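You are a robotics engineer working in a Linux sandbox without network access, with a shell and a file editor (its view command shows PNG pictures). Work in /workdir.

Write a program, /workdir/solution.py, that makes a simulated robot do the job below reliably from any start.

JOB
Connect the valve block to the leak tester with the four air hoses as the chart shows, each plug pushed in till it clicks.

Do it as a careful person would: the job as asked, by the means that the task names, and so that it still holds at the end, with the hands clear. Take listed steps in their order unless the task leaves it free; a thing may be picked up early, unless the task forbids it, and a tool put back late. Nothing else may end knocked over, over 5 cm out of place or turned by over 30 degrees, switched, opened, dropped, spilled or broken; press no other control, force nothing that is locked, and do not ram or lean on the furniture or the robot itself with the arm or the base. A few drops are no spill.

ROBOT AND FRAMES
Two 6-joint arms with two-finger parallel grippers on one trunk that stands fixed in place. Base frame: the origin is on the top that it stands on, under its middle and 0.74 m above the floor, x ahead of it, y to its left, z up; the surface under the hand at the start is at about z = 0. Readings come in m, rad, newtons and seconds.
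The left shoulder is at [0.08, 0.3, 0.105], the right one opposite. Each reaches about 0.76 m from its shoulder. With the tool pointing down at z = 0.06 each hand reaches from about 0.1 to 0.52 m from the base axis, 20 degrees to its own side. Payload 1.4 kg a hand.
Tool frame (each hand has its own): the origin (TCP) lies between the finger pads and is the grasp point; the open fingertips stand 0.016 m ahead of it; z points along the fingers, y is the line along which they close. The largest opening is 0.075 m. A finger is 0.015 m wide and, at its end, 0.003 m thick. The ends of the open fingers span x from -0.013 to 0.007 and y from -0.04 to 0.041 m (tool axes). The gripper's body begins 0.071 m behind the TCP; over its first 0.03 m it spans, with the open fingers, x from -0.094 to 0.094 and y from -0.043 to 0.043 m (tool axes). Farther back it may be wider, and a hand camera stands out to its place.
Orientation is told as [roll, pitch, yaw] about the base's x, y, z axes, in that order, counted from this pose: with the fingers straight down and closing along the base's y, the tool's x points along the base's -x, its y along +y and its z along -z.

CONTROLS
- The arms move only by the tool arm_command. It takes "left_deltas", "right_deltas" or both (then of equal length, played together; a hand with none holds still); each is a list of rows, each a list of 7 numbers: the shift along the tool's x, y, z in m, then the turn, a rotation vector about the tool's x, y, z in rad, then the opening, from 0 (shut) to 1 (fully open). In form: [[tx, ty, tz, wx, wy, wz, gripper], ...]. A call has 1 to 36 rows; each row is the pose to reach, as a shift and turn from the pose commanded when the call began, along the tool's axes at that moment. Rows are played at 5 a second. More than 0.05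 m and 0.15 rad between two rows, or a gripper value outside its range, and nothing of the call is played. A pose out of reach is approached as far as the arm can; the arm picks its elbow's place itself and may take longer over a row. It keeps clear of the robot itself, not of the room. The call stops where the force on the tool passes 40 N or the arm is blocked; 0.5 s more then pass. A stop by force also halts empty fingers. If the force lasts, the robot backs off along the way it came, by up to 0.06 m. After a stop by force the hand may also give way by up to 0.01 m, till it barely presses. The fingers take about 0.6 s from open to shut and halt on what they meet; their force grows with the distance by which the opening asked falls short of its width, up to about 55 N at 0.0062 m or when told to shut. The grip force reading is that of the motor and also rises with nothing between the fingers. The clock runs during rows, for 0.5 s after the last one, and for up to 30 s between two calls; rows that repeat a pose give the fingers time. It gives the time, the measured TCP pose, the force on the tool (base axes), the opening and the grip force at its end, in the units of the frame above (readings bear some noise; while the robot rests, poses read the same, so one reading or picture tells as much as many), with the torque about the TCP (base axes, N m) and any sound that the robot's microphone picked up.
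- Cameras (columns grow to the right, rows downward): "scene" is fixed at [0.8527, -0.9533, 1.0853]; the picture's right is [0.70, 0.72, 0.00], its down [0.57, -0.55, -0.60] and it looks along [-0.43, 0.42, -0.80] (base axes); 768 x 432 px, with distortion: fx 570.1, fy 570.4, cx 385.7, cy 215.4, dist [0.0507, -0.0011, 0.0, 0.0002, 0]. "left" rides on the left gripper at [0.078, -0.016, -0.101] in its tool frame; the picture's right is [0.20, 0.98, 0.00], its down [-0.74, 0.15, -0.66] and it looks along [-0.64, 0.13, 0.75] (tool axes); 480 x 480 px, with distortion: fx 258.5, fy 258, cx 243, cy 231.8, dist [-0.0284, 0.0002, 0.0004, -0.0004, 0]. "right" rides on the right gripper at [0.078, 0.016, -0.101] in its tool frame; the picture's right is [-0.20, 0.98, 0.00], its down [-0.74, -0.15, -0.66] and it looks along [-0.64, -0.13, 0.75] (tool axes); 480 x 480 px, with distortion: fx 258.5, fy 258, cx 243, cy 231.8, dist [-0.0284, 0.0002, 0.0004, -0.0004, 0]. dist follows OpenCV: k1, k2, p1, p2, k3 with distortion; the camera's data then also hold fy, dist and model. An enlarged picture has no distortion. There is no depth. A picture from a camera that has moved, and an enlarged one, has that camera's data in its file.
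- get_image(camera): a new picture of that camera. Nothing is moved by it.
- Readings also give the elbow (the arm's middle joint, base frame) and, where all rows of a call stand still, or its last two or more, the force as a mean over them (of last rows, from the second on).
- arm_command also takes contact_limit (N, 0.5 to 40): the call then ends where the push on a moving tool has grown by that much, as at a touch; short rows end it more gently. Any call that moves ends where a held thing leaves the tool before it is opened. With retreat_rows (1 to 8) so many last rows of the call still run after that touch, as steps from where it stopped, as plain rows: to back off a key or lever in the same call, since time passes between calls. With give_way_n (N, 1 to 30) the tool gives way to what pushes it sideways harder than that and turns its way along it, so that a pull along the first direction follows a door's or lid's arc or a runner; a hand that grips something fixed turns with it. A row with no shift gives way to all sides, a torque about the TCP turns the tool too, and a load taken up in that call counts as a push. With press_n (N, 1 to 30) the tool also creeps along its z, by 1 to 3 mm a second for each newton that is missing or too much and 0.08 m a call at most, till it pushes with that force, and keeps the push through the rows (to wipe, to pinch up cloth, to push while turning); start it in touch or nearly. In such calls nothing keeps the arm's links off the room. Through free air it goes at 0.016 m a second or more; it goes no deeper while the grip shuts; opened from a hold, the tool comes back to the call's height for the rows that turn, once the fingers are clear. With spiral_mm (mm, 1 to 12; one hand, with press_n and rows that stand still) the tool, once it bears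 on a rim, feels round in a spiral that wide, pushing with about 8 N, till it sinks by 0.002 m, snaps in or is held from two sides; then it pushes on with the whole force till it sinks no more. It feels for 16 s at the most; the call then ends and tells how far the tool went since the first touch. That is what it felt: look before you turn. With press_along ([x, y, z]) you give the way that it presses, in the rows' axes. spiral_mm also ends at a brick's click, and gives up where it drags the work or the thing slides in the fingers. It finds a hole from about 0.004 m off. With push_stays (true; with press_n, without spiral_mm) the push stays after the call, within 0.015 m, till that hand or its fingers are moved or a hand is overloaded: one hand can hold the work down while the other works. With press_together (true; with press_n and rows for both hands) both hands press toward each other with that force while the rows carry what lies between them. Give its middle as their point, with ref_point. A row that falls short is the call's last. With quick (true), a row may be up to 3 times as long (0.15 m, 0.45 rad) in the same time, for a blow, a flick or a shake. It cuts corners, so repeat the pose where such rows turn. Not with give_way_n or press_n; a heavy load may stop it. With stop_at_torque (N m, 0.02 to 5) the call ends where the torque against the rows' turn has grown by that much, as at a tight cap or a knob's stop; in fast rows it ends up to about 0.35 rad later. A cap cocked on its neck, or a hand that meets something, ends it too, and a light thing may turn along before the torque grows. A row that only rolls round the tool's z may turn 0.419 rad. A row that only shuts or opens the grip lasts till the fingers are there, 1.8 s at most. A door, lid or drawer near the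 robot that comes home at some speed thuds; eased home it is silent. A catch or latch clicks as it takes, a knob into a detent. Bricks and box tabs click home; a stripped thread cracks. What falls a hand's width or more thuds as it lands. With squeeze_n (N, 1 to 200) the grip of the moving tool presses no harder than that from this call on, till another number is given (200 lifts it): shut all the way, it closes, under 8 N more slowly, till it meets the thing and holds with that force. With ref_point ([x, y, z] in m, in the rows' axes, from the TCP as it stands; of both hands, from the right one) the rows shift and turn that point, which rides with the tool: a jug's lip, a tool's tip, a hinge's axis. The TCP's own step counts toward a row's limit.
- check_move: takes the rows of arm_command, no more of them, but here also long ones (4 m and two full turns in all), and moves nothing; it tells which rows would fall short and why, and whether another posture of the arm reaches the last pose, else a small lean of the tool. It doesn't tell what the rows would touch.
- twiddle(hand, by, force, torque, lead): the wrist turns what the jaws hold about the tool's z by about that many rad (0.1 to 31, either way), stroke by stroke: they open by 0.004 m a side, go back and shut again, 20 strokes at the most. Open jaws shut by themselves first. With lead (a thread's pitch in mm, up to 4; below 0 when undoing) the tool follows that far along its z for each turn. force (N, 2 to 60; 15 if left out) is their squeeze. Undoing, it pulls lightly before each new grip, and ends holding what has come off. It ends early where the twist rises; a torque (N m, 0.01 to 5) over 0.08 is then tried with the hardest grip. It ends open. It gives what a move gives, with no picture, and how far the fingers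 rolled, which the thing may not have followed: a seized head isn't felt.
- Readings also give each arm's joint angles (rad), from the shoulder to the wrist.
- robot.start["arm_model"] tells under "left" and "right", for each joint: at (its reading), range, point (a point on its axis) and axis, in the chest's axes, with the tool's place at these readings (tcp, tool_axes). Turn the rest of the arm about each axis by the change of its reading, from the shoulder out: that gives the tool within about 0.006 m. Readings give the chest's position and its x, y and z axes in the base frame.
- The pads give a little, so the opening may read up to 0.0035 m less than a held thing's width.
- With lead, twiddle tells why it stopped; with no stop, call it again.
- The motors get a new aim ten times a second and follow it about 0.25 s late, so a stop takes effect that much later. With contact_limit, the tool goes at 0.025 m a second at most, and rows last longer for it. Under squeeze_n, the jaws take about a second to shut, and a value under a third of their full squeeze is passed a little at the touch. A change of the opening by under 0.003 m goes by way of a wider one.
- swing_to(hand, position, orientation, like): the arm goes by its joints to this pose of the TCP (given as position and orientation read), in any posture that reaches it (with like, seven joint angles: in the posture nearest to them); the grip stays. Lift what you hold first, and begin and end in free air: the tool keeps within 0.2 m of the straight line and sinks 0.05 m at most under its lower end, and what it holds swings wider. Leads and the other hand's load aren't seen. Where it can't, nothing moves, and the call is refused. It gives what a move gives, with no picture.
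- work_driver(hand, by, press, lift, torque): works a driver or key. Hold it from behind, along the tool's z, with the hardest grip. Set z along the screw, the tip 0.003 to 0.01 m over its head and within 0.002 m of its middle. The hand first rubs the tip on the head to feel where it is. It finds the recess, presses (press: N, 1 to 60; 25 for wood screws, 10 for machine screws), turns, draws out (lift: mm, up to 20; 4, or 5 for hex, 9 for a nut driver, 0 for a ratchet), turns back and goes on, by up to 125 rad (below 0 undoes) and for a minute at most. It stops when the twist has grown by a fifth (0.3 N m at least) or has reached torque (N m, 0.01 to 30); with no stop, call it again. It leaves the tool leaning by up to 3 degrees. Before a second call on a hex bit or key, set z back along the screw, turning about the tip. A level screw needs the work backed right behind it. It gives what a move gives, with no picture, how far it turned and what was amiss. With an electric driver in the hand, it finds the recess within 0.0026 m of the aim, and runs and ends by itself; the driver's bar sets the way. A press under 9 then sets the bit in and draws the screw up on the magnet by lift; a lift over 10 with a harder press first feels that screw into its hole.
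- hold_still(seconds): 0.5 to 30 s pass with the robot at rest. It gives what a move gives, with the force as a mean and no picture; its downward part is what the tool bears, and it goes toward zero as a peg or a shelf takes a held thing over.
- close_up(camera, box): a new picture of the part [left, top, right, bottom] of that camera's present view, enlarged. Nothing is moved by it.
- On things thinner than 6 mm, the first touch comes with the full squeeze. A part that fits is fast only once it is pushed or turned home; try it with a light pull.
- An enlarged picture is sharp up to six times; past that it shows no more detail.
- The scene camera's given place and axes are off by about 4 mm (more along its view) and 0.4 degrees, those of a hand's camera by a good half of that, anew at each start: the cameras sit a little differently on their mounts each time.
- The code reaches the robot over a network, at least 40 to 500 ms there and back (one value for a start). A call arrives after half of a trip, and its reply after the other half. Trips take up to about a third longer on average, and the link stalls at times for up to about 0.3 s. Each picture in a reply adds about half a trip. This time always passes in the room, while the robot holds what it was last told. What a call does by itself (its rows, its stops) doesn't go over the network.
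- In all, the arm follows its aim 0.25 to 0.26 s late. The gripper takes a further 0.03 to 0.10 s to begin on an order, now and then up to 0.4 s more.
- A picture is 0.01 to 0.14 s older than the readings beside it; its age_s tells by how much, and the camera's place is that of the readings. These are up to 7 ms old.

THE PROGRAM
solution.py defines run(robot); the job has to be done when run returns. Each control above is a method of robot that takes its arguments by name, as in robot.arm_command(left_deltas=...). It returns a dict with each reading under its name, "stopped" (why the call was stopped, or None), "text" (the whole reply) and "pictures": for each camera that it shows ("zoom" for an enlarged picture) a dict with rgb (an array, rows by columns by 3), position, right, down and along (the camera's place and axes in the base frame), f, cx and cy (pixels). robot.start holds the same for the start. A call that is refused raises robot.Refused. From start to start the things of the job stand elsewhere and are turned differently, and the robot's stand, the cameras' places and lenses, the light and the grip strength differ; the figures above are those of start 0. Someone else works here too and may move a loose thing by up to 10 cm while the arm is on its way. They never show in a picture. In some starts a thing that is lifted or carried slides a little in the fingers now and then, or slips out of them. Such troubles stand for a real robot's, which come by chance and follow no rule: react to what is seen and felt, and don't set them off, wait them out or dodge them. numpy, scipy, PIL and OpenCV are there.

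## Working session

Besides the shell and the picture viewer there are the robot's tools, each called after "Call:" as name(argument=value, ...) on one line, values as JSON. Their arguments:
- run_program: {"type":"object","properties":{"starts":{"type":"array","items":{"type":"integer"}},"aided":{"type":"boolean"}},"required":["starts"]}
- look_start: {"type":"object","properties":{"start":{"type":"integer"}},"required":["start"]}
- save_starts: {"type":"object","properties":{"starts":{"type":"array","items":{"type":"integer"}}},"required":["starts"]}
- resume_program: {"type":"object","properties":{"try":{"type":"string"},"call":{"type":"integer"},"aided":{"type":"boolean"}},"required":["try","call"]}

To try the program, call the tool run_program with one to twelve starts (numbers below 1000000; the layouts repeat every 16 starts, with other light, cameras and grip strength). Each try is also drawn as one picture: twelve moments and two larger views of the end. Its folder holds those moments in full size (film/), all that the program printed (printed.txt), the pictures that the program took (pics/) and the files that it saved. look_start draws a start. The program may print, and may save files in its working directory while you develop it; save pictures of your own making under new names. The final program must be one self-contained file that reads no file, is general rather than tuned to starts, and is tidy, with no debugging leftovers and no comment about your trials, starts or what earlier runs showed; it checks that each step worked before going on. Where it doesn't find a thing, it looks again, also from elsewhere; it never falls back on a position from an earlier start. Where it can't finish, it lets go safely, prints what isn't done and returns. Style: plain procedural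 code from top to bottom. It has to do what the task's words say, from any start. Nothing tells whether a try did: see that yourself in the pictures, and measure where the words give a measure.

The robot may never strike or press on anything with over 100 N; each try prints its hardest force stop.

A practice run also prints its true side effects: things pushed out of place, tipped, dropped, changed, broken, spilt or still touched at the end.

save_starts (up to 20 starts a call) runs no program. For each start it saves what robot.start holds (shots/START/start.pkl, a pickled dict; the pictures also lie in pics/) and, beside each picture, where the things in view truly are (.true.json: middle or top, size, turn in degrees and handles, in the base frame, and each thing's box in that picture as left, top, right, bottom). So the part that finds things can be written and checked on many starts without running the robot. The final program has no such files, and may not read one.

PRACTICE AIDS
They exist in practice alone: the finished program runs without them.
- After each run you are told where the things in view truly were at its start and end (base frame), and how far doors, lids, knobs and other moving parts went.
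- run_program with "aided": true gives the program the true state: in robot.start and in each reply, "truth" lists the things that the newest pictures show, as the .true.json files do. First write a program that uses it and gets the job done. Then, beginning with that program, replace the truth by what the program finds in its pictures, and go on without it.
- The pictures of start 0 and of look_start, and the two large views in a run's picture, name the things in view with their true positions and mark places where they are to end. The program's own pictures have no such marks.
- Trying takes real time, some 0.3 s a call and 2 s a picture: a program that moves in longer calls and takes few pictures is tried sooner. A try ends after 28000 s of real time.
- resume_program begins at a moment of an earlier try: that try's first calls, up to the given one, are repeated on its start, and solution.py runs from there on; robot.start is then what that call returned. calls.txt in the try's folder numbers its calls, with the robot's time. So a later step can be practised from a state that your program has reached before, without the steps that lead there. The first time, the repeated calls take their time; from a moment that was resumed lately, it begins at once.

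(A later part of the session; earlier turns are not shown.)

```bash
cd /workdir/dev; cat p3_vision.py p4_scene.py; cut -c1-150 p0_labels.py | head -30
```

```text
# ---------------------------------------------------------------- pictures

def look(bot, camera, box=None):
    """A new picture, with the camera's place corrected as far as its error is known."""
    if box is None:
        reply = call(bot, "get_image", camera=camera)
    else:
        reply = call(bot, "close_up", camera=camera, box=[float(edge) for edge in box])
    pic = next(iter(reply["pictures"].values()))
    position, axes = camera_pose(pic)
    if camera in HANDS:
        tool = chained((position, axes), bot["mount"][camera])
        note_pose(bot, camera, tool)
        position, axes = chained(bot["pose"][camera], relative((position, axes), tool))
    else:
        position = position + bot["scene shift"]
    bot["picture"] = dict(pic, position=position, right=axes[:, 0], down=axes[:, 1], along=axes[:, 2])
    return bot["picture"]


def zoom_on(bot, camera, pic, points):
    """An enlarged picture of that part of pic which shows the points."""
    pixels, size = project(pic, points), np.array(pic["rgb"].shape[1::-1])
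    span = np.clip(np.ptp(pixels, axis=0), size / 6, size)
    low = np.clip((pixels.min(0) + pixels.max(0) - span) / 2, 0, size - span)
    return look(bot, camera, [*low, *(low + span)])


def box_corners(low, high):
    return np.array(list(itertools.product(*zip(low, high))))


def project(pic, points):
    local = (np.asarray(points, float) - pic["position"]) @ camera_axes(pic)
    xy = local[..., :2] / np.maximum(local[..., 2:], 1e-4)
    if "dist" in pic:
        k1, k2, p1, p2 = pic["dist"][:4]
        x, y = xy[..., 0], xy[..., 1]
        r2 = np.minimum(x * x + y * y, 4)
        radial = 1 + k1 * r2 + k2 * r2 * r2
        xy = np.stack([x * radial + 2 * p1 * x * y + p2 * (r2 + 2 * x * x),
                       y * radial + p1 * (r2 + 2 * y * y) + 2 * p2 * x * y], -1)
    return xy * [pic["f"], pic.get("fy", pic["f"])] + [pic["cx"], pic["cy"]]


def at_height(pic, pixels, height):
    """Where the rays through the pixels meet a level plane."""
    xy = (np.asarray(pixels, float) - [pic["cx"], pic["cy"]]) / [pic["f"], pic.get("fy", pic["f"])]
    if "dist" in pic:
        xy = xy / (1 + pic["dist"][0] * np.sum(xy * xy, -1, keepdims=True))
    rays = np.concatenate([xy, np.ones_like(xy[..., :1])], -1) @ camera_axes(pic).T
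    return pic["position"] + rays * (height - pic["position"][2]) / np.minimum(rays[..., 2:], -1e-3)


def sample(image, pixels):
    """The image's values at an array of pixels of any shape."""
    flat = np.asarray(pixels, np.float32).reshape(1, -1, 2)
    parts = [cv2.remap(image, flat[:, k:k + 30000], None, cv2.INTER_LINEAR, borderMode=cv2.BORDER_REPLICATE)
             for k in range(0, flat.shape[1], 30000)]
    return np.hstack(parts).reshape(np.shape(pixels)[:-1] + image.shape[2:])


def in_view(pic, pixels, margin=2):
    height, width = pic["rgb"].shape[:2]
    return np.all((pixels > margin) & (pixels < np.array([width, height]) - 1 - margin), axis=-1)


def behind_box(eye, points, low, high):
    """Which of the points a box hides from the eye."""
    rays = points - eye + 1e-9
    bounds = (low - eye) / rays, (high - eye) / rays
    enters, leaves = np.minimum(*bounds).max(-1), np.maximum(*bounds).min(-1)
    return (enters < leaves) & (leaves > 0) & (enters < 1)


def edge_samples(segments, step):
    """Points and tangents along line segments."""
    points, tangents = [], []
    for a, b in segments:
        count = max(1, int(np.linalg.norm(b - a) / step))
        points += [a + (b - a) * (k + 0.5) / count for k in range(count)]
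        tangents += [unit(b - a)] * count
    return np.array(points), np.array(tangents)


def edge_normals(pic, points, tangents):
    pixels = project(pic, points)
    along = project(pic, points + 1e-4 * tangents) - pixels
    along /= np.linalg.norm(along, axis=-1, keepdims=True)
    return pixels, np.stack([-along[..., 1], along[..., 0]], -1)


def fit_edges(pic, image, edges, pose, reaches, firmness):
    """Move a pose till its model edges lie on the picture's. Returns the pose and the share of edges that do.

    In a grey image the edges must be brighter to their right; in a colour image any step counts.
    firmness holds the turns about the pose's own axes near where they began.
    """
    origin, axes = pose
    for reach in reaches:
        points = placed((origin, axes), edges[0])
        pixels, normals = edge_normals(pic, points, edges[1] @ axes.T)
        seen = in_view(pic, pixels, reach + 2)
        if seen.sum() < 30:
            return pose, 0.0
        points, pixels, normals = points[seen], pixels[seen], normals[seen]
        offsets = np.arange(-reach - 1, reach + 1.1, 0.5)
        profile = sample(image, pixels[:, None] + offsets[None, :, None] * normals[:, None])
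        slope, offsets = profile[:, 2:] - profile[:, :-2], offsets[1:-1]
        slope = slope if slope.ndim == 2 else np.linalg.norm(slope, axis=-1)
        best = np.argmax(slope * (1 - 0.3 * (offsets / reach) ** 2), axis=1)
        peak = slope[np.arange(len(best)), best]
        crest = np.maximum(slope - 0.6 * peak[:, None], 0) * (np.abs(offsets - offsets[best, None]) <= 2)
        found = crest @ offsets / (crest.sum(1) + 1e-9)
        clear = (peak > 0.35 * np.median(peak)) & (np.abs(offsets[best]) < reach)
        middle = points.mean(0)
        moves = [np.broadcast_to(axis, points.shape) for axis in np.eye(3)]
        moves += [np.cross(axis, points - middle) for axis in axes.T]
        J = np.array([np.sum((project(pic, points + 1e-5 * move) - pixels) * normals, 1) / 1e-5 for move in moves]
                     + [np.ones(len(points))]).T      # the last unknown: by how much blur shifts all edges
        prior = np.diag([1e3, 1e3, 1e3, *firmness, 1 if image.ndim == 2 else 1e6])
        turned = np.r_[0, 0, 0, turn_of(pose[1].T @ axes), 0]
        weight = clear * 1.0
        for _ in range(5):
            step = np.linalg.solve((J.T * weight) @ J + prior, (J.T * weight) @ found - prior @ turned)
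            miss = found - J @ step
            weight = clear / (1 + (miss / (0.2 * reach)) ** 2)
        spin = turn(axes @ step[3:6])
        origin, axes = middle + step[:3] + spin @ (origin - middle), spin @ axes
    return (origin, axes), np.mean(clear & (np.abs(miss) < 0.35 * reaches[-1]))


# ---------------------------------------------------------------- the labels on the units

LABEL_HEIGHT = 0.037   # of the strip on top of a unit, over its ports


def label_outlines(name, shift=0.0):
    """Outlines of the strip and its print, in the unit's frame: from the middle of its ports, x out of its face."""
    return [np.c_[np.reshape(outline, (-1, 2)) * 1e-5 + [0, shift], np.full(len(outline) // 2, LABEL_HEIGHT)]
            for outline in LABELS[name]]


def outline_edges(outlines, step):
    return edge_samples([pair for outline in outlines for pair in zip(outline, np.roll(outline, -1, 0))], step)


def draw_outlines(outlines, cell, x_range, y_range):
    """A strip as it reads, in cells of that size: rows along the unit's x, columns along its y."""
    corner = np.array([y_range[0], x_range[0]])
    size = np.round(np.array([x_range[1] - x_range[0], y_range[1] - y_range[0]]) / cell).astype(int)
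    fine = np.zeros(size * 4, np.uint8)
    cv2.fillPoly(fine, [np.round(((outline[:, 1::-1] - corner) * 4 / cell - 0.5) * 16).astype(np.int32)
                        for outline in outlines], 255, shift=4)
    return cv2.resize(fine, None, fx=0.25, fy=0.25, interpolation=cv2.INTER_AREA).astype(np.float32)


def search_label(pic, outlines, pose, y_range, cell, spread, yaws, rises):
    """Rough poses near pose, best first, at which that stretch of the label matches the picture."""
    grey = pic["rgb"].astype(np.float32).mean(2)
    x_range = (-0.023 - 6 * cell, -0.005 + 6 * cell)
    template = cv2.GaussianBlur(draw_outlines(outlines, cell, x_range, y_range), (0, 0), 1.5)
    y, x = np.meshgrid(np.arange(y_range[0] - spread, y_range[1] + spread, cell) + cell / 2,
                       np.arange(x_range[0] - spread, x_range[1] + spread, cell) + cell / 2)
    grid = np.stack([x, y, np.full_like(x, LABEL_HEIGHT)], -1)
    pivot = np.array([np.mean(x_range), np.mean(y_range), LABEL_HEIGHT])
    matches = []
    for rise, yaw in itertools.product(rises, yaws):
        axes = pose[1] @ turn(UP * yaw)
        origin = placed(pose, pivot) - axes @ pivot + UP * rise
        view = cv2.GaussianBlur(sample(grey, project(pic, placed((origin, axes), grid))), (0, 0), 1.5)
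        scores = cv2.matchTemplate(view, template, cv2.TM_CCOEFF_NORMED)
        for _ in range(2):
            _, score, _, (column, row) = cv2.minMaxLoc(scores)
            matches.append((score, (origin + axes @ [row * cell - spread, column * cell - spread, 0], axes)))
            cv2.circle(scores, (column, row), int(0.015 / cell), -1, -1)
    return [match[1] for match in sorted(matches, key=lambda match: -match[0])]


def fit_label(pic, outlines, pose, boxes=()):
    """fit_edges for a label, leaving out what the boxes hide and what is seen at a grazing angle."""
    points, tangents = outline_edges(outlines, 0.0006)
    eye = relative(camera_pose(pic), pose)[0]
    shown = eye[2] - LABEL_HEIGHT > 0.35 * np.linalg.norm(points - eye, axis=1)
    for low, high in boxes:
        shown &= ~behind_box(eye, points, np.array(low), np.array(high))
    sharp = cv2.GaussianBlur(pic["rgb"].astype(np.float32).mean(2), (0, 0), 0.7)
    return fit_edges(pic, sharp, (points[shown], tangents[shown]), pose, (8, 6, 4, 3, 2, 2), (20, 20, 20))


def find_label(pic, name, pose, near):
    """Pose of a unit as a hand camera's data make it appear, or None. It is expected at pose, the hand at near."""
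    outlines, boxes = label_outlines(name), UNIT_BOXES[name][1:]
    centre = np.clip(((0.6 * near + 0.4 * pic["position"] - pose[0]) @ pose[1])[1], -0.06, 0.06)
    fits = [fit_label(pic, outlines, pose, boxes)]
    for tilt in (0, 0.1, -0.1):
        if max(share for _, share in fits) < 0.88:
            guesses = search_label(pic, outlines, (pose[0], pose[1] @ turn(AHEAD * tilt)),
                                   (max(-0.1, centre - 0.06), min(0.1, centre + 0.06)), 0.0005, 0.04,
                                   np.arange(-0.15, 0.16, 0.05), np.arange(-0.018, 0.02, 0.006))
            fits += [fit_label(pic, outlines, guess, boxes) for guess in guesses[:3]]
    found, share = max(fits, key=lambda fit: fit[1])
    return found if share > 0.8 else None


# ---------------------------------------------------------------- plugs

PLUG_FLATS = 0.01475    # across its eight-sided body, between the middles of the bevels
PLUG_BODY = 0.0256
PLUG_TIP = 0.015
TIP_RADIUS = 0.0031


def plug_corners():
    """Corners of the body's front face. A plug's frame lies in that face, x along the tip, z down."""
    angles = np.pi / 8 + np.arange(8) * np.pi / 4
    return PLUG_FLATS / 2 / np.cos(np.pi / 8) * np.stack([0 * angles, np.sin(angles), -np.cos(angles)], -1)


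def plug_edges(eye):
    """The edges of a gripped plug that show from eye, given in the plug's frame."""
    corners, side = plug_corners(), unit(np.cross(eye, AHEAD))
    facing = [unit(corners[k - 1] + corners[k]) @ unit(eye - corners[k]) > 0.1 for k in range(8)]
    segments = [(s * side * TIP_RADIUS + AHEAD * 0.002, s * side * TIP_RADIUS + AHEAD * 0.011) for s in (-1, 1)]
    for k in range(8):
        a, b = 0.9 * corners[k - 1] + 0.1 * corners[k], 0.1 * corners[k - 1] + 0.9 * corners[k]
        if (a + b) @ eye > 0 or abs((a + b) @ side) / 2 > TIP_RADIUS + 0.001:
            segments.append((a, b))
        if facing[k]:
            segments.append((a - AHEAD * PLUG_BODY, b - AHEAD * PLUG_BODY))
        sides_seen = int(facing[k]) + int(facing[(k + 1) % 8])
        if sides_seen:
            segments.append((corners[k] - AHEAD * 0.001, corners[k] - AHEAD * (0.012 if sides_seen == 2 else 0.005)))
    return edge_samples(segments, 0.0008)


def find_held_plug(pic, tool, pitch):
    """Pose of the gripped plug in the tool's frame, and the share of its edges seen; pitch is the expected one."""
    image = np.sqrt(pic["rgb"].astype(np.float32) + 4)
    soft, sharp = cv2.GaussianBlur(image, (0, 0), 2.5), cv2.GaussianBlur(image, (0, 0), 1.2)
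    places = placed(tool, np.mgrid[0.004:0.026:7e-4, -0.003:0.0031:1e-3, 0.001:0.0181:7e-4].reshape(3, -1).T)
    guesses = []
    for tilt, spin in itertools.product(pitch + np.arange(-0.3, 0.31, 0.1), (-0.26, 0, 0.26)):
        axes = tool[1] @ turn([0, tilt, 0]) @ turn([spin, 0, 0])
        edges = plug_edges((pic["position"] - placed(tool, [0.015, 0, 0.008])) @ axes)
        points = places[:, None] + edges[0][::3] @ axes.T
        pixels, normals = project(pic, points), edge_normals(pic, points[len(points) // 2], edges[1][::3] @ axes.T)[1]
        steps = np.linalg.norm(sample(soft, pixels + 2 * normals) - sample(soft, pixels - 2 * normals), axis=-1)
        score = np.minimum(steps, 1.5).mean(1)
        guesses.append((score.max(), edges, (places[score.argmax()], axes)))
    guesses.sort(key=lambda guess: -guess[0])
    fits = [fit_edges(pic, sharp, edges, pose, (8, 6, 4, 4), (300, 300, 1e4)) for _, edges, pose in guesses[:6]]
    pose, share = max(fits, key=lambda fit: fit[1])
    return relative(pose, tool), share


COLOURS = {"red": (2, 0.6), "yellow": (46, 0.6), "green": (138, 0.42), "blue": (220, 0.53)}   # hue, saturation
PLUG_HEIGHT = 0.0075    # of its axis, as it lies on the bench


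def colour_maps(pic):
    """For each hose colour, how much of it each pixel shows (0 to 1)."""
    rgb = cv2.GaussianBlur(pic["rgb"].astype(np.float32), (0, 0), 0.6)
    some = rgb[::4, ::4].reshape(-1, 3)
    greys = some[(np.ptp(some, axis=1) < 0.3 * some.max(1)) & (some.max(1) > 35)]
    if len(greys):
        white = np.median(greys, axis=0)
        rgb *= white.mean() / white
    chroma = (rgb @ np.array([1, -0.5 + 0.866j, -0.5 - 0.866j])) / (rgb.max(2) + 12)
    maps = {}
    for colour, (hue, saturation) in COLOURS.items():
        turned = chroma * np.exp(-1j * np.radians(hue)) / saturation
        off_hue = np.maximum(np.abs(turned.imag) - 0.15 * turned.real, 0)
        maps[colour] = np.clip(1.15 * (turned.real - 2 * off_hue) - 0.1, 0, 1).astype(np.float32)
    return maps


def pixels_per_metre(pic, points):
    return pic["f"] / np.maximum((points - pic["position"]) @ pic["along"], 0.02)


def plug_outlines(pic, centre, heading):
    """Outlines in the picture of the body and of the first bit of hose, for a plug whose body lies at centre."""
    ahead, side = level(heading), level(heading + np.pi / 2)
    angles = np.linspace(0, 2 * np.pi, 12, endpoint=False)[:, None]
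    ring = side * np.cos(angles) + UP * np.sin(angles)
    body = [centre + ahead * s * PLUG_BODY / 2 + ring * 0.0079 for s in (-1, 1)]
    hose = [centre - ahead * 0.023 + ring * 0.003, centre - ahead * 0.04 + ring * 0.003 - UP * 0.002]
    return [project(pic, np.vstack(part)) for part in (body, hose)]


def match_plug(pic, image, centre, headings, fineness):
    """The best match (score, centre, heading) of a lying plug within a centimetre of centre."""
    middle, zoom = project(pic, centre), fineness / pixels_per_metre(pic, centre)
    half, slack = int(0.04 * fineness), int(0.011 * fineness)
    offsets = np.arange(-half - slack, half + slack + 1) / zoom
    patch = sample(image, middle + np.stack(np.meshgrid(offsets, offsets), -1))
    best = (-1, centre, headings[0])
    for heading in headings:
        template = np.zeros((2 * half + 1, 2 * half + 1), np.uint8)
        body, hose = [cv2.convexHull(np.round(((outline - middle) * zoom + half) * 16).astype(np.int32))
                      for outline in plug_outlines(pic, centre, heading)]
        cv2.fillConvexPoly(template, hose, 180, shift=4)
        cv2.fillConvexPoly(template, body, 255, shift=4)
        template = cv2.GaussianBlur(template.astype(np.float32), (0, 0), 0.0005 * fineness)
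        _, score, _, place = cv2.minMaxLoc(cv2.matchTemplate(patch, template, cv2.TM_CCOEFF_NORMED))
        if score > best[0]:
            best = (score, at_height(pic, middle + (np.array(place) - slack) / zoom, centre[2]), heading)
    return best


def find_plugs(pic, image, places):
    """The plugs that lie at any of the places, best first: (score, centre of the body, heading of the tip)."""
    if not len(places):
        return []
    pixels = project(pic, places)
    circle = np.array([level(angle)[:2] for angle in np.arange(8) * np.pi / 4])
    rings = pixels[:, None] + circle * 0.005 * pixels_per_metre(pic, places)[:, None, None]
    thick = np.sort(sample(image, rings), axis=1)[:, 1:4].mean(1)
    plugs = []
    for _ in range(8):
        best = np.argmax(thick)
        if thick[best] < 0.45:
            break
        plug = match_plug(pic, image, places[best], np.radians(np.arange(0, 360, 15)), 1000)
        plug = match_plug(pic, image, plug[1], plug[2] + np.radians(np.arange(-16, 17, 2)), 2500)
        if plug[0] > 0.55 and all(np.linalg.norm(plug[1] - other[1]) > 0.013 for other in plugs):
            plugs.append(plug)
        thick[np.linalg.norm(pixels - pixels[best], axis=1) < 0.016 * pixels_per_metre(pic, places[best])] = 0
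    return sorted(plugs, key=lambda plug: -plug[0])


def bench_grid(low, high, height, step):
    x, y = np.meshgrid(np.arange(low[0], high[0], step), np.arange(low[1], high[1], step))
    return np.stack([x, y, np.full_like(x, height)], -1)


# ---------------------------------------------------------------- the units and the chart

BENCH = (-0.25, -1.05), (0.7, 0.6)
CHART_HEIGHT = 0.115    # of the middle of its coloured bars
CHART_LEAN = 0.52
CHART_ROWS = 0.0463 * np.array([-1.5, -0.5, 0.5, 1.5])
BAR_SIZE = (0.179, 0.027)
CHART_CELLS = {"valve": (-0.143, 0.023), "tester": (0.142, 0.029)}      # place across the chart, height of the print


def find_row(bot, camera):
    """Pose of the middle of the row of ports, as this camera's data make it appear, or None."""
    outlines = [outline for name, place in UNIT_PLACES.items() for outline in label_outlines(name, place)]
    pic = look(bot, camera)
    centre = (np.array([0.35, -0.2, PORT_HEIGHT]), np.eye(3))
    best = (None, 0.6)
    tried = []
    for guess in search_label(pic, outlines, centre, (-0.23, 0.23), 0.002, 0.4, np.arange(-0.6, 0.61, 0.04), [0]):
        if len(tried) == 4 or best[1] > 0.8:
            break
        if all(np.linalg.norm(guess[0] - place) > 0.04 for place in tried):
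            tried.append(guess[0])
            zoom = zoom_on(bot, camera, pic, placed(guess, box_corners((-0.06, -0.24, 0.037), (0.03, 0.24, 0.037))))
            closer = search_label(zoom, outlines, guess, (-0.215, 0.215), 0.0006, 0.04,
                                  np.arange(-0.045, 0.046, 0.015), np.arange(-0.018, 0.02, 0.009))
            best = max([best] + [fit_label(zoom, outlines, pose) for pose in closer[:3]], key=lambda fit: fit[1])
    return best[0]


def levelled(pic, row):
    """The shift of the camera that brings the apparent row to its true height, and the row's pose after it."""
    ray = unit(row[0] - pic["position"])
    doubt = np.eye(3) + 2 * np.outer(ray, ray)      # distances along the view are the less certain
    shift = doubt[2] / doubt[2, 2] * (PORT_HEIGHT - row[0][2])
    return shift, (row[0] + shift, turns(UP, heading_of(row[1][:, 1]) - np.pi / 2))


def chart_axes(heading):
    """Across the chart, down it and into it, for a chart that faces that way."""
    across = level(heading + np.pi / 2)
    down = level(heading) * np.sin(CHART_LEAN) - UP * np.cos(CHART_LEAN)
    return np.array([across, down, np.cross(across, down)]).T


def search_chart(pic):
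    """The pose at which the picture best shows four bars of the hoses' colours."""
    colours = np.dstack(list(colour_maps(pic).values()))
    places = bench_grid(*BENCH, CHART_HEIGHT, 0.008)
    pixels = project(pic, places)
    near = cv2.dilate(colours, np.ones((3, 3)), iterations=int(0.05 * np.median(pixels_per_metre(pic, places))) + 8)
    places = places[in_view(pic, pixels) & (sample(near, pixels).min(-1) > 0.4)]
    spots = np.array([[across, down + off, 0] for down in CHART_ROWS for across, off in
                      ((-0.08, 0.008), (-0.05, -0.008), (0.05, 0.008), (0.08, -0.008), (-0.1, 0), (0.1, 0))])
    best = (1.2, None)
    for heading in np.radians(np.arange(0, 360, 8)) if len(places) else []:
        axes = chart_axes(heading)
        shown = sample(colours, project(pic, places[:, None] + spots @ axes.T)).reshape(-1, 4, 6, 4)
        bars = shown[:, :, :4].mean(2) - shown[:, :, 4:].mean(2)
        score = np.minimum(bars.max(1).sum(1), bars.max(2).sum(1)) * ((places - pic["position"]) @ axes[:, 2] > 0)
        if score.max() > best[0]:
            best = (score.max(), (places[score.argmax()], axes))
    return best[1]


def match_print(pic, chart, name, row):
    """How well each port name of a unit matches the print in that row of the chart."""
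    across, height = CHART_CELLS[name]
    cell, scores = 0.0008, []
    u, v = np.meshgrid(np.arange(-0.047, 0.047, cell) + across, np.arange(-0.018, 0.018, cell) + row)
    pixels = project(pic, placed(chart, np.stack([u, v, 0 * u], -1)))
    view = sample(pic["rgb"].astype(np.float32).mean(2), pixels)
    view[~in_view(pic, pixels)] = np.percentile(view, 75)
    strip, *letters = label_outlines(name)
    for place in PORT_PLACES:
        word = [outline for outline in letters if abs(outline[:, 1].mean() - place) < PORT_STEP / 2]
        low, high = np.vstack(word).min(0), np.vstack(word).max(0)
        size = cell * (high[0] - low[0]) / height
        half = 0.004 if name == "valve" else 0.008
        image = draw_outlines([strip + [0.004, 0.01, 0] * np.sign(strip - strip.mean(0))] + word, size,
                              (low[0] - size, high[0] + size), (low[1] - half, high[1] + half))
        widths = [min(view.shape[1], int(image.shape[1] * stretch)) for stretch in (0.85, 0.92, 1, 1.08)]
        templates = [cv2.GaussianBlur(cv2.resize(image, (width, len(image))), (0, 0), 0.8) for width in widths]
        scores.append(max(cv2.matchTemplate(view, template, cv2.TM_CCOEFF_NORMED).max() for template in templates))
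    return scores


def best_order(scores):
    """For each row its column, no column twice; None if another order fits nearly as well."""
    totals = sorted((sum(row[k] for row, k in zip(scores, order)), order)
                    for order in itertools.permutations(range(4)))
    return totals[-1][1] if totals[-1][0] > 2.2 and totals[-1][0] - totals[-2][0] > 0.15 else None


def read_chart(bot, camera):
    """The chart's pose and, for each colour, its port on each unit; either may be None."""
    pic = look(bot, camera)
    chart = search_chart(pic)
    if chart is None:
        return None, None
    zoom = zoom_on(bot, camera, pic, placed(chart, box_corners((-0.21, -0.11, 0), (0.21, 0.11, 0))))
    colours = np.dstack(list(colour_maps(zoom).values()))
    bar = np.array([[-1, -1], [1, -1], [1, 1], [-1, 1]]) * BAR_SIZE / 2
    edges = outline_edges([np.c_[bar + [0, row], np.zeros(4)] for row in CHART_ROWS], 0.002)
    fitted, share = fit_edges(zoom, colours.max(2), edges, chart, (14, 10, 6, 4, 4), (20, 20, 20))
    if share < 0.5:
        return chart, None
    spots = [[[across, row, 0] for across in (-0.07, -0.05, 0.05, 0.07)] for row in CHART_ROWS]
    orders = [best_order(sample(colours, project(zoom, placed(fitted, spots))).mean(1))]
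    orders += [best_order([match_print(zoom, fitted, name, row) for row in CHART_ROWS]) for name in PORTS]
    if None in orders:
        return chart, None
    return chart, {list(COLOURS)[colour]: {"valve": valve, "tester": tester} for colour, valve, tester in zip(*orders)}


# Outlines of the label strips on top of the units, as x, y pairs in hundredths of a millimetre.
LABELS = {
    "valve": [
        [-2296, 9200, -496, 9200, -496, -9200, -2296, -9200],
        [-2024, -7328, -774, -7338, -755, -7323, -750, -7167, -779, -7128, -1679, -7103, -1807, -7088, -1989, -7088,
         -2019, -7079, -2043, -7093, -2053, -7113, -2053, -7299],
        [-2028, 7358, -1846, 7362, -1817, 7387, -1812, 7480, -1802, 7504, -1783, 7519, -769, 7529, -750, 7544, -740,
         7597, -745, 7749, -769, 7769, -1797, 7778, -1812, 7803, -1812, 7901, -1837, 7935, -2038, 7935, -2058, 7901,
         -2058, 7387],
        [-2024, 6442, -1310, 6462, -769, 6462, -750, 6482, -750, 6658, -769, 6682, -1065, 6677, -2033, 6697, -2053,
         6682, -2058, 6472],
        [-2033, 5836, -1930, 5836, -1886, 5845, -1674, 5845, -1640, 5860, -774, 5865, -755, 5885, -750, 5987, -755,
         6340, -774, 6354, -917, 6354, -932, 6345, -937, 6139, -951, 6095, -986, 6075, -1532, 6075, -1620, 6085, -1856,
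         6080, -2033, 6090, -2058, 6061, -2053, 5855],
        [-2033, 3531, -1837, 3545, -794, 3555, -774, 3570, -765, 3604, -765, 3736, -784, 3771, -1251, 3771, -1281,
         3800, -1301, 3986, -1325, 4035, -1409, 4103, -1468, 4128, -1571, 4138, -1832, 4133, -1930, 4103, -2009, 4040,
         -2038, 3986, -2058, 3898, -2058, 3570],
        [-1817, 3864, -1783, 3903, -1743, 3917, -1645, 3922, -1576, 3912, -1522, 3873, -1507, 3844, -1507, 3800, -1542,
         3771, -1802, 3771, -1827, 3795],
        [-2033, 2415, -779, 2435, -760, 2469, -765, 2616, -794, 2640, -1369, 2635, -1483, 2650, -1497, 2669, -1419,
         2704, -1296, 2718, -1040, 2777, -789, 2811, -765, 2846, -765, 2997, -774, 3022, -824, 3041, -1084, 3071,
         -1345, 3129, -1463, 3144, -1512, 3169, -1483, 3188, -1404, 3203, -789, 3208, -765, 3242, -769, 3394, -784,
         3408, -1851, 3408, -2033, 3418, -2058, 3389, -2058, 3076, -2048, 3036, -2028, 3017, -1522, 2963, -1438, 2939,
         -1399, 2904, -1438, 2885, -1542, 2865, -1940, 2826, -2038, 2806, -2058, 2772, -2058, 2444, -2048, 2425],
        [-2024, 1099, -1797, 1108, -779, 1108, -760, 1138, -760, 1593, -779, 1656, -760, 1696, -765, 1877, -789, 1896,
         -956, 1911, -976, 1945, -976, 2043, -946, 2082, -794, 2097, -769, 2116, -769, 2307, -794, 2322, -1178, 2278,
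         -1433, 2263, -2038, 2205, -2058, 2180, -2058, 1803, -2028, 1769, -883, 1671, -828, 1661, -809, 1647, -863,
         1627, -937, 1627, -956, 1608, -961, 1407, -976, 1363, -996, 1348, -2033, 1353, -2058, 1324, -2058, 1133,
         -2048, 1113],
        [-1650, 1999, -1566, 2024, -1217, 2063, -1187, 2058, -1168, 2028, -1168, 1960, -1192, 1926, -1571, 1955, -1635,
```

```bash
cd /workdir/dev; cat dbg.py x.py; cat t30.py; cat st.sh step.sh; cat lib.py; ls ../runs
```

```text
import builtins, pickle, time, traceback
LOG=open('log.txt','w'); T0=time.time()
def log(*a): builtins.print(*a,file=LOG,flush=True)
def mm(v): return (np.asarray(v)*1000).round(1).tolist()
def deg(R): return np.degrees(turn_of(R)).round(1).tolist()
NSNAP=[0]; TRUTH={}; NCALL=[0]; STEPS=[0]; MAXSTEPS=99
_call=call; LAST={}; _look=look
def look(bot,camera,box=None):
    p=_look(bot,camera,box); NSNAP[0]+=1; name='%03d_%s%s'%(NSNAP[0],camera[0],'' if box is None else 'z'); q=dict(p); q.pop('rgb')
    pickle.dump(dict(pic=q,read={k:v for k,v in bot['reading'].items() if k not in('pictures','arm_model','truth')},truth=LAST['r'].get('truth'),mount=bot['mount'],shift=np.zeros(3),row=bot['row'],chart=bot['chart'],done=dict(bot['done']),at={h:bot['arm'][h]['at'] for h in HANDS}),open(name+'.pkl','wb'))
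    cv2.imwrite(name+'.png',p['rgb'][:,:,::-1]); log('    #%d pic'%NCALL[0],name,'')
    if any('snap' not in e and 'heard' in e for e in LAST['extra']): log('!! ',LAST['extra'])
    return p
def call(bot,control,**a):
    t=time.time(); r=_call(bot,control,**a); NCALL[0]+=1
    if r.get('truth'): TRUTH['now']=r['truth']
    extra=[l[:230] for l in r['text'].split('\n') if not l.startswith(('left_','right_','chest','clock','right joints','left joints','stops so far'))]
    if control in('get_image','close_up'): LAST.update(r=r,extra=extra)
    else:
        h=a.get('hand') or ('left' if 'left_deltas' in a else 'right')
        log('    #%d t=%.1f (%.0fs) %s %s n=%d'%(NCALL[0],r['clock'],time.time()-t,control[:5],h[0],len(a.get(h+'_deltas',[]))),mm(bot['pose'][h][0]),'F',r[h+'_force'],'op',r[h+'_opening'],extra or '')
        if extra and any('snap' not in e for e in extra): log('!! ',extra)
    return r
_nudge=nudge
def nudge(bot,hand,position,R,*a,**k):
    q0=bot['q'][hand]; ok=_nudge(bot,hand,position,R,*a,**k); p,A=bot['pose'][hand]; q=inverse(bot['arm'][hand],p,A)
    log('      nudge miss',mm(p-position),deg(A@R.T),'dq',((q-q0)*1000).round().astype(int).tolist(),'trail',((bot['aim'][hand]-q)*1000).round().astype(int).tolist(),'q',q.round(2).tolist())
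    return ok
def true_near(p):
    T=[t for t in TRUTH.get('now',[]) if t['name'].endswith('hose plug')]
    t=min(T,key=lambda t:np.linalg.norm(np.array(t['centre'])-p),default=None)
    return ('true',t['name'][0],mm(t['centre']),t['tilt']) if t else ''
def watch(name,show,indent='  '):
    f=globals()[name]
    def g(*a,**k):
        r=f(*a,**k)
        try: log(indent+name,*show(r,*a))
        except Exception: log(indent+name,'?',traceback.format_exc()[-200:])
        return r
    globals()[name]=g
def thing_s(t): return t and '%s %s %d deg %.2f b%.2f'%(t['colour'],mm(t['centre'][:2]),np.degrees(t['heading']),t['score'],t['behind'])
def pose_s(R): return 'R(h,p,r)=%s'%np.degrees(Rotation.from_matrix(R@TOOL_DOWN).as_euler('ZXY'))[[0,2,1]].__add__([180,0,0]).round().tolist()
watch('locate_units',lambda r,bot:[r,bot['row'] and mm(bot['row'][0]),bot['row'] and deg(bot['row'][1]),mm(bot['scene shift'])],'')
watch('calibrate',lambda r,bot,h:[h,((UPRIGHT-bot['arm'][h]['at'])*1000).round().tolist()],'')
watch('learn_wiring',lambda r,bot:[r,bot['chart'] and mm(bot['chart'][0])],'')
watch('survey',lambda r,bot,c:[c]+['%s(%d,%d,%d,%.2f)'%(k[0],*(1000*p['centre'][:2]),np.degrees(p['heading']),p['score']) for k,v in bot['plugs'].items() for p in v],'')
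watch('plan_step',lambda r,*a:[r and (r[:2],r[2]['hand'],'cost %.2f op %.3f'%(r[2]['cost'],r[2]['opening']),thing_s(r[2]['thing']),pose_s(r[2]['pose'][1]),'-> roll %d'%np.degrees(r[3]) if r[1]=='plug in' else '-> %s %s'%(mm(r[3][0]),pose_s(r[3][1])))],'')
watch('sight',lambda r,bot,h,t,rad:[thing_s(r),true_near(t['centre'])])
watch('grip_on_bench',lambda r,bot,h,p,*a:[r,bot['reading'][h+'_opening'],'dz',mm(bot['pose'][h][0]-p),'F',bot['reading'][h+'_force']])
watch('find_held_plug',lambda r,*a:[mm(r[0][0]),deg(r[0][1]),'share %.2f'%r[1]],'    ')
watch('gripped_plug',lambda r,*a:[r and 'tip %s pitch %.1f ahead %.1f'%(mm(r[0]),np.degrees(r[1]),r[2]*1000)])
watch('sight_port',lambda r,bot,t:[r,mm(tip_place(bot,t)),'unit',mm(t['unit'][0]),deg(t['unit'][1]),'roll %d'%np.degrees(t['roll']),true_near(bot['pose'][t['hand']][0])])
watch('find_label',lambda r,*a:['%.2f n%d'%(max(SH),len(SH)),SH.clear() or ''],'    ')
SH=[]
_fl=fit_label
def fit_label(*a):
    r=_fl(*a)
    if len(a)>3: SH.append(r[1])
    return r
watch('bear',lambda r,bot,t,p,f:[f,mm(r),bot['reading'][t['hand']+'_force'],'clicks',bot['clicks']])
for n in('take','line_up','push_home','plug_in','put_back','lay_down'): watch(n,lambda r,*a:[r],' ')
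watch('travel',lambda r,*a:[r],'    ')
watch('do_step',lambda r,bot,*a:[r,'t=%.0f real=%.0f call=%d'%(bot['reading']['clock'],time.time()-T0,NCALL[0])],'')
BOT=[]; _mb=make_bot
def make_bot(r):
    BOT.append(_mb(r)); return BOT[0]
_next=next_step
def next_step(*a):
    STEPS[0]+=1
    return _next(*a) if STEPS[0]<=MAXSTEPS else None
_run=run
def run(robot):
    try:
        _run(robot); survey(BOT[0],'scene'); log('final')
    except Exception: log(traceback.format_exc()); builtins.print('crashed')
MAXSTEPS=15
from lib import *
# replan offline at a step of a run: t30.py run picname(s) ; uses saved scene pictures
import re,lib
s=pickle.load(open('../shots/0/start.pkl','rb'))
class R: start=s
JOBS=[('tester',0,'red'),('tester',1,'green'),('tester',2,'blue'),('tester',3,'yellow'),('valve',0,'blue'),('valve',1,'red'),('valve',2,'yellow'),('valve',3,'green')]
def pose_s(R): return np.degrees(Rotation.from_matrix(R@TOOL_DOWN).as_euler('ZXY'))[[0,2,1]].__add__([180,0,0]).round().tolist()
def at_step(run,N):
    pics=[]; n=0
    for l in open('../runs/%s/log.txt'%run):
        m=re.match(r'\s+#(\d+) pic (\S+_sz?) ',l)
        if m: pics.append(m.group(2))
        if l.startswith(('plan_step ((','final')):
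            n+=1
            if n==N: break
    ds=[load('../runs/%s/%s'%(run,p)) for p in pics[-3:]]; bot=make_bot(R); d=ds[0]; bot.update(row=d['row'],chart=d['chart'],done=dict(d['done']))
    for h in HANDS: bot['arm'][h]['at']=d.get('at',{h:UPRIGHT})[h]
    it=iter([dict(x['pic'],position=x['pic']['position']+x['shift']) for x in ds]); lib.look=lambda *a:next(it); survey(bot,'scene'); return bot
def show(r): print(r and (r[:2],r[2]['hand'],'%.2f'%r[2]['cost'],mm(r[2]['thing']['centre'][:2]),round(np.degrees(r[2]['thing']['heading'])),pose_s(r[2]['pose'][1]),np.degrees(r[3]).round() if r[1]=='plug in' else (mm(r[3][0]),pose_s(r[3][1]))))
if __name__=='__main__':
  for a in sys.argv[1:]:
    run,N,*drop=a.split(':'); bot=at_step(run,int(N))
    for k in drop: bot['done'].pop(('tester',int(k)-1))
    t=time.time(); show(plan_step(bot,[j for j in JOBS if j[:2] not in bot['done']],[])); print('   %.1fs'%(time.time()-t))
#!/bin/bash
# one line a step
python3 - "$@" <<'P'
import sys,re
for run in sys.argv[1:]:
    print('==',run); cur=None; n=0
    for l in open('/workdir/runs/%s/log.txt'%run):
        l=l.rstrip().replace("'","")
        if l.startswith('plan_step'):
            m=re.match(r'plan_step \(\(\((\w+), (\d), (\w+)\), ([\w ]+)\), (\w+), cost (\S+) op \S+ \w+ \[(\S+), (\S+)\] (\S+) deg (\S+) b(\S+), R\(h,p,r\)=\[(\S+), (\S+), (\S+)\], (.*)',l)
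            if not m: print('-',end=''); continue
            g=m.groups(); n+=1; lay=re.findall(r'-?[\d.]+',g[14].replace('->',''))
            cur=['%2d %s%d %s %s %s c%s (%.0f,%.0f,%s) b%s [%.0f %.0f %.0f]>%s'%(n,g[0][0],int(g[1])+1,g[2][0],g[3].split()[1],g[4][0],g[5],float(g[6]),float(g[7]),g[8],g[10][2:],float(g[11]),float(g[12]),float(g[13]),','.join('%.0f'%float(x) for k,x in enumerate(lay) if k!=2))]
        elif l.startswith('do_step'): print(' '.join(cur),'OK' if 'True' in l else 'FAIL',l.split()[2],l.split()[4][4:])
        elif cur is not None:
            if l.startswith('  sight None'): cur.append('nosight')
            elif l.startswith('  grip_on_bench'): cur.append('g' if 'True' in l else 'g!'+l.split()[2])
            elif l.startswith('  gripped_plug None'): cur.append('noplug')
            elif l.startswith('  sight_port False'): cur.append('nolabel')
            elif l.startswith(' line_up False'): cur.append('L!')
            elif l.startswith(' push_home'): cur.append('P' if 'True' in l else 'P!')
            elif l.startswith('    travel False'): cur.append('travel!')
            elif l.startswith('!!') and not re.fullmatch(r'!! +\[(heard: snap, )?stops so far: \d+, the hardest at \d+ N\]',l): cur.append('{'+l[5:45]+'}')
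            elif l.startswith('Traceback'): print('CRASH')
P
#!/bin/bash
# step.sh run n [level]: the log of one step, compact
python3 - "$@" <<'P'
import sys,re
run,N=sys.argv[1],int(sys.argv[2]); lev=int(sys.argv[3]) if len(sys.argv)>3 else 0
n=0; pic=''; out=[]
for l in open('/workdir/runs/%s/log.txt'%run):
    l=l.rstrip().replace("'","").replace(', ',',')
    if l.startswith('plan_step (('): n+=1
    if n!=N or l.startswith(('survey','plan_step None')) or re.fullmatch(r'!! +\[(heard: snap,)?stops so far.*N\]',l): continue
    l=re.sub(r'\[stops so far: \d+,the hardest at \d+ N\]','',l)
    m=re.match(r'\s+#(\d+) pic (\S+)',l)
    if m: pic=m.group(2); continue
    if l.startswith('    '):
        if lev>=2 or (lev==1 and ('find_held' in l or '#' in l)): print(l[:170])
        continue
    if l.startswith('  sight_port'):
        m=re.match(r'  sight_port (\w+) (\S+) unit (\S+) (\S+) roll (\S+) \(true,(\w),\[(\S+)\],(\S+)\)',l)
        if m: l='  %s%s %s u%s T%s %s'%(pic[:3],'' if m.group(1)=='True' else '?',m.group(2),m.group(4),m.group(7).replace('.0',''),m.group(8))
    elif l.startswith(('  sight ','  gripped')): l='  '+pic+l[1:]
    elif l.startswith('  bear'):
        p=l.split(); print('      ^bear',p[1],'F',p[3],'c',p[5]) if lev else None; continue
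    print(l[:170])
    if l.startswith('do_step'): break
P
import os,pickle,glob,json,sys,time
D='/workdir/dev/'
for _f in ('p1_geom','p2_motion','p0_labels','p3_vision','p4_scene','p5_plan','p6_job'):
    if os.path.exists(D+_f+'.py'): exec(compile(open(D+_f+'.py').read(),_f,'exec'))
from mont import mont
def load(f):
    f=os.path.splitext(f)[0]; d=pickle.load(open(f+'.pkl','rb'))
    if 'rgb' not in d['pic']: d['pic']['rgb']=cv2.imread(f+'.png')[:,:,::-1].copy()
    return d
def tool_of(d,h='right'): return read_pose(d['read'],h)
def dots(im,uv,c=(0,0,255),r=1):
    for u in np.reshape(uv,(-1,2)):
        if np.all(np.abs(u)<5000): cv2.circle(im,tuple(np.round(u*16).astype(int).tolist()),int(r*16),c,-1,cv2.LINE_AA,4)
def bgr(p): return p['rgb'][:,:,::-1].copy()
def fake_zoom(pic,box):
    w,h=pic['rgb'].shape[1::-1]; s=min(w/(box[2]-box[0]),h/(box[3]-box[1]),6); c=np.array([box[0]+box[2],box[1]+box[3]])/2
    z={k:pic[k] for k in('position','right','down','along')}; z['f']=pic['f']*s; z['cx']=w/2-(c[0]-pic['cx'])*s; z['cy']=h/2-(c[1]-pic['cy'])*s
    u,v=np.meshgrid(np.arange(w),np.arange(h)); rays=np.stack([(u-z['cx'])/z['f'],(v-z['cy'])/z['f'],0*u+1.],-1)@camera_axes(pic).T+pic['position']
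    return z,rays
def replay(full0,zooms):
    def look(bot,camera,box=None):
        bot['picture']=full=dict(full0,position=full0['position']+bot['scene shift'])
        if box is None: return full
        z,rays=fake_zoom(full0,box); z['rgb']=sample(full0['rgb'],project(full0,rays))
        for p in sorted(zooms,key=lambda p:p['f']):
            uv=project(p,rays); m=in_view(p,uv); z['rgb'][m]=sample(p['rgb'],uv)[m]
        return dict(z,position=full['position'])
    globals()['look']=look

def mm(v): return (np.asarray(v)*1000).round(1).tolist()
def deg(R): return np.degrees(turn_of(R)).round(1).tolist()
002_start2
003_start0
003_start1
004_start0
004_start2
004_start3
004_start5
005_start0
006_start6
007_start0
008_start5
009_start0
010_start16
010_start17
010_start18
010_start20
010_start21
010_start22
010_start23
010_start25
010_start26
010_start29
010_start30
010_start31
011_start0
012_start32
013_start32
013_start33
014_start32
014_start33
014_start34
014_start35
```

```bash
cd /workdir/dev; ./st.sh 014_start32 014_start34; python3 t30.py 014_start34:6 014_start34:5 014_start34:7 014_start32:5 014_start32:6 014_start32:7; nproc
```

```text
== 014_start32
 1 v1 b in r c0.01 (426,-523,257) b00 [257 3 0]>-12 g P OK t=76 =51
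 2 t3 b in l c0.32 (464,43,96) b00 [91 3 10]>-37 FAIL t=102 =61
 3 v4 g in r c0.61 (522,-578,266) b00 [256 3 -15]>-10 g P! P OK t=185 =130
 4 v2 r in r c0.50 (513,-484,285) b00 [270 3 -5]>-12 g P OK t=241 =171
 5 t3 b in l c0.30 (447,38,101) b00 [96 3 10]>-37 g noplug FAIL t=276 =187
 6 v3 y plug r c0.13 (320,-711,268) b00 [88 -10 5]>396,-598,60,-10,0 g OK t=313 =203
 7 v3 y in r c0.13 (404,-616,255) b00 [250 3 0]>-12 g P OK t=365 =242
 8 t4 y in l c0.59 (305,12,111) b00 [126 3 -10]>-27 g P! P OK t=449 =310
 9 t1 r plug l c0.24 (479,30,111) b00 [111 -15 5]>377,-199,180,-4,-36 g OK t=483 =328
10 t2 g plug l c0.24 (521,86,114) b00 [114 -15 5]>377,-199,180,-4,-36 g OK t=514 =346
11 t3 b plug l c0.56 (498,-14,115) b00 [116 -20 10]>374,48,80,-20,0 FAIL t=531 =354
12 t3 b plug l c0.56 (498,-14,115) b00 [116 -20 10]>374,48,80,-20,0 FAIL t=549 =362
13 t3 b hose r c0.51 (549,-144,100) b14 [101 15 10]>460,-336,100,15,0 g!0.0018 FAIL t=574 =377
14 t3 b plug l c0.58 (506,-14,115) b00 [116 -25 5]>431,-188,100,-36,18 FAIL t=596 =387
15 t3 b hose r c0.54 (553,-143,99) b14 [90 20 5]>440,-336,100,20,0 g!0.002 FAIL t=624 =402
== 014_start34
 1 t4 y in l c0.01 (352,50,94) b00 [94 3 0]>-25 g P OK t=71 =55
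 2 v3 y in r c0.16 (381,-589,257) b00 [247 3 -0]>-12 g P OK t=117 =94
 3 v2 r in r c0.01 (440,-489,257) b00 [257 3 0]>-12 g P OK t=162 =131
 4 v4 g in r c0.54 (572,-416,266) b00 [271 3 -15]>-7 g g P OK t=216 =178
 5 v1 b in r c0.80 (454,-641,268) b00 [248 3 -10]>-12 g g P OK t=270 =223
 6 t3 b in l c0.66 (445,-24,90) b00 [80 3 15]>-32 FAIL t=292 =235
 7 t3 b plug l c0.13 (425,-20,105) b00 [105 -10 5]>366,53,80,-10,0 g {stops so far: 1, the hardest at 40 N, st} {stops so far: 2, the hardest at 40 N, st} OK t=321 =253
 8 t2 g plug l c0.12 (419,156,117) b00 [118 0 0]>370,-192,180,0,-36 g OK t=350 =269
 9 t2 g in r c0.88 (364,-121,182) b00 [177 3 10]>14 g!0.0001 FAIL t=372 =284
10 t2 g in r c0.91 (364,-121,186) b00 [181 3 10]>14 g!0.0 FAIL t=396 =299
11 t3 b in l c1.07 (415,-16,109) b00 [104 3 20]>-32 FAIL t=412 =307
12 t3 b plug l c0.08 (415,-16,109) b00 [109 -10 0]>366,53,80,-10,0 g OK t=446 =323
13 t3 b in l c0.01 (354,75,96) b00 [96 3 0]>-32 g g P! L! L! P! P! L! FAIL t=587 =488
14 t1 r plug l c0.38 (524,61,97) b00 [97 -15 10]>403,-168,100,-26,18 g OK t=619 =507
15 t1 r in r c0.40 (414,-126,160) b00 [151 3 10]>12 g g P OK t=675 =561
((('tester', 0, 'red'), 'move hose'), 'left', '0.34', [519.3, 27.8], 86, [256.0, -0.0, -10.0], ([438.5, -219.9, 20.0], [20.0, 0.0, 36.0]))
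   1.5s
((('valve', 0, 'blue'), 'plug in'), 'right', '0.80', [453.6, -640.6], 268, [248.0, 3.0, -10.0], np.float64(-12.0))
   0.0s
((('tester', 0, 'red'), 'move hose'), 'left', '0.34', [518.9, 28.0], 86, [256.0, -0.0, -10.0], ([438.5, -219.9, 20.0], [20.0, 0.0, 36.0]))
   1.7s
((('valve', 2, 'yellow'), 'move plug'), 'right', '0.14', [320.5, -711.4], 268, [88.0, -10.0, 5.0], ([415.8, -583.4, 20.8], [60.0, -10.0, 0.0]))
   0.6s
((('valve', 2, 'yellow'), 'move plug'), 'right', '0.14', [320.5, -711.4], 268, [88.0, -10.0, 5.0], ([415.8, -583.4, 20.8], [60.0, -10.0, 0.0]))
   0.6s
((('valve', 2, 'yellow'), 'plug in'), 'right', '0.13', [404.1, -615.9], 255, [250.0, 3.0, 0.0], np.float64(-12.0))
   0.0s
2
```

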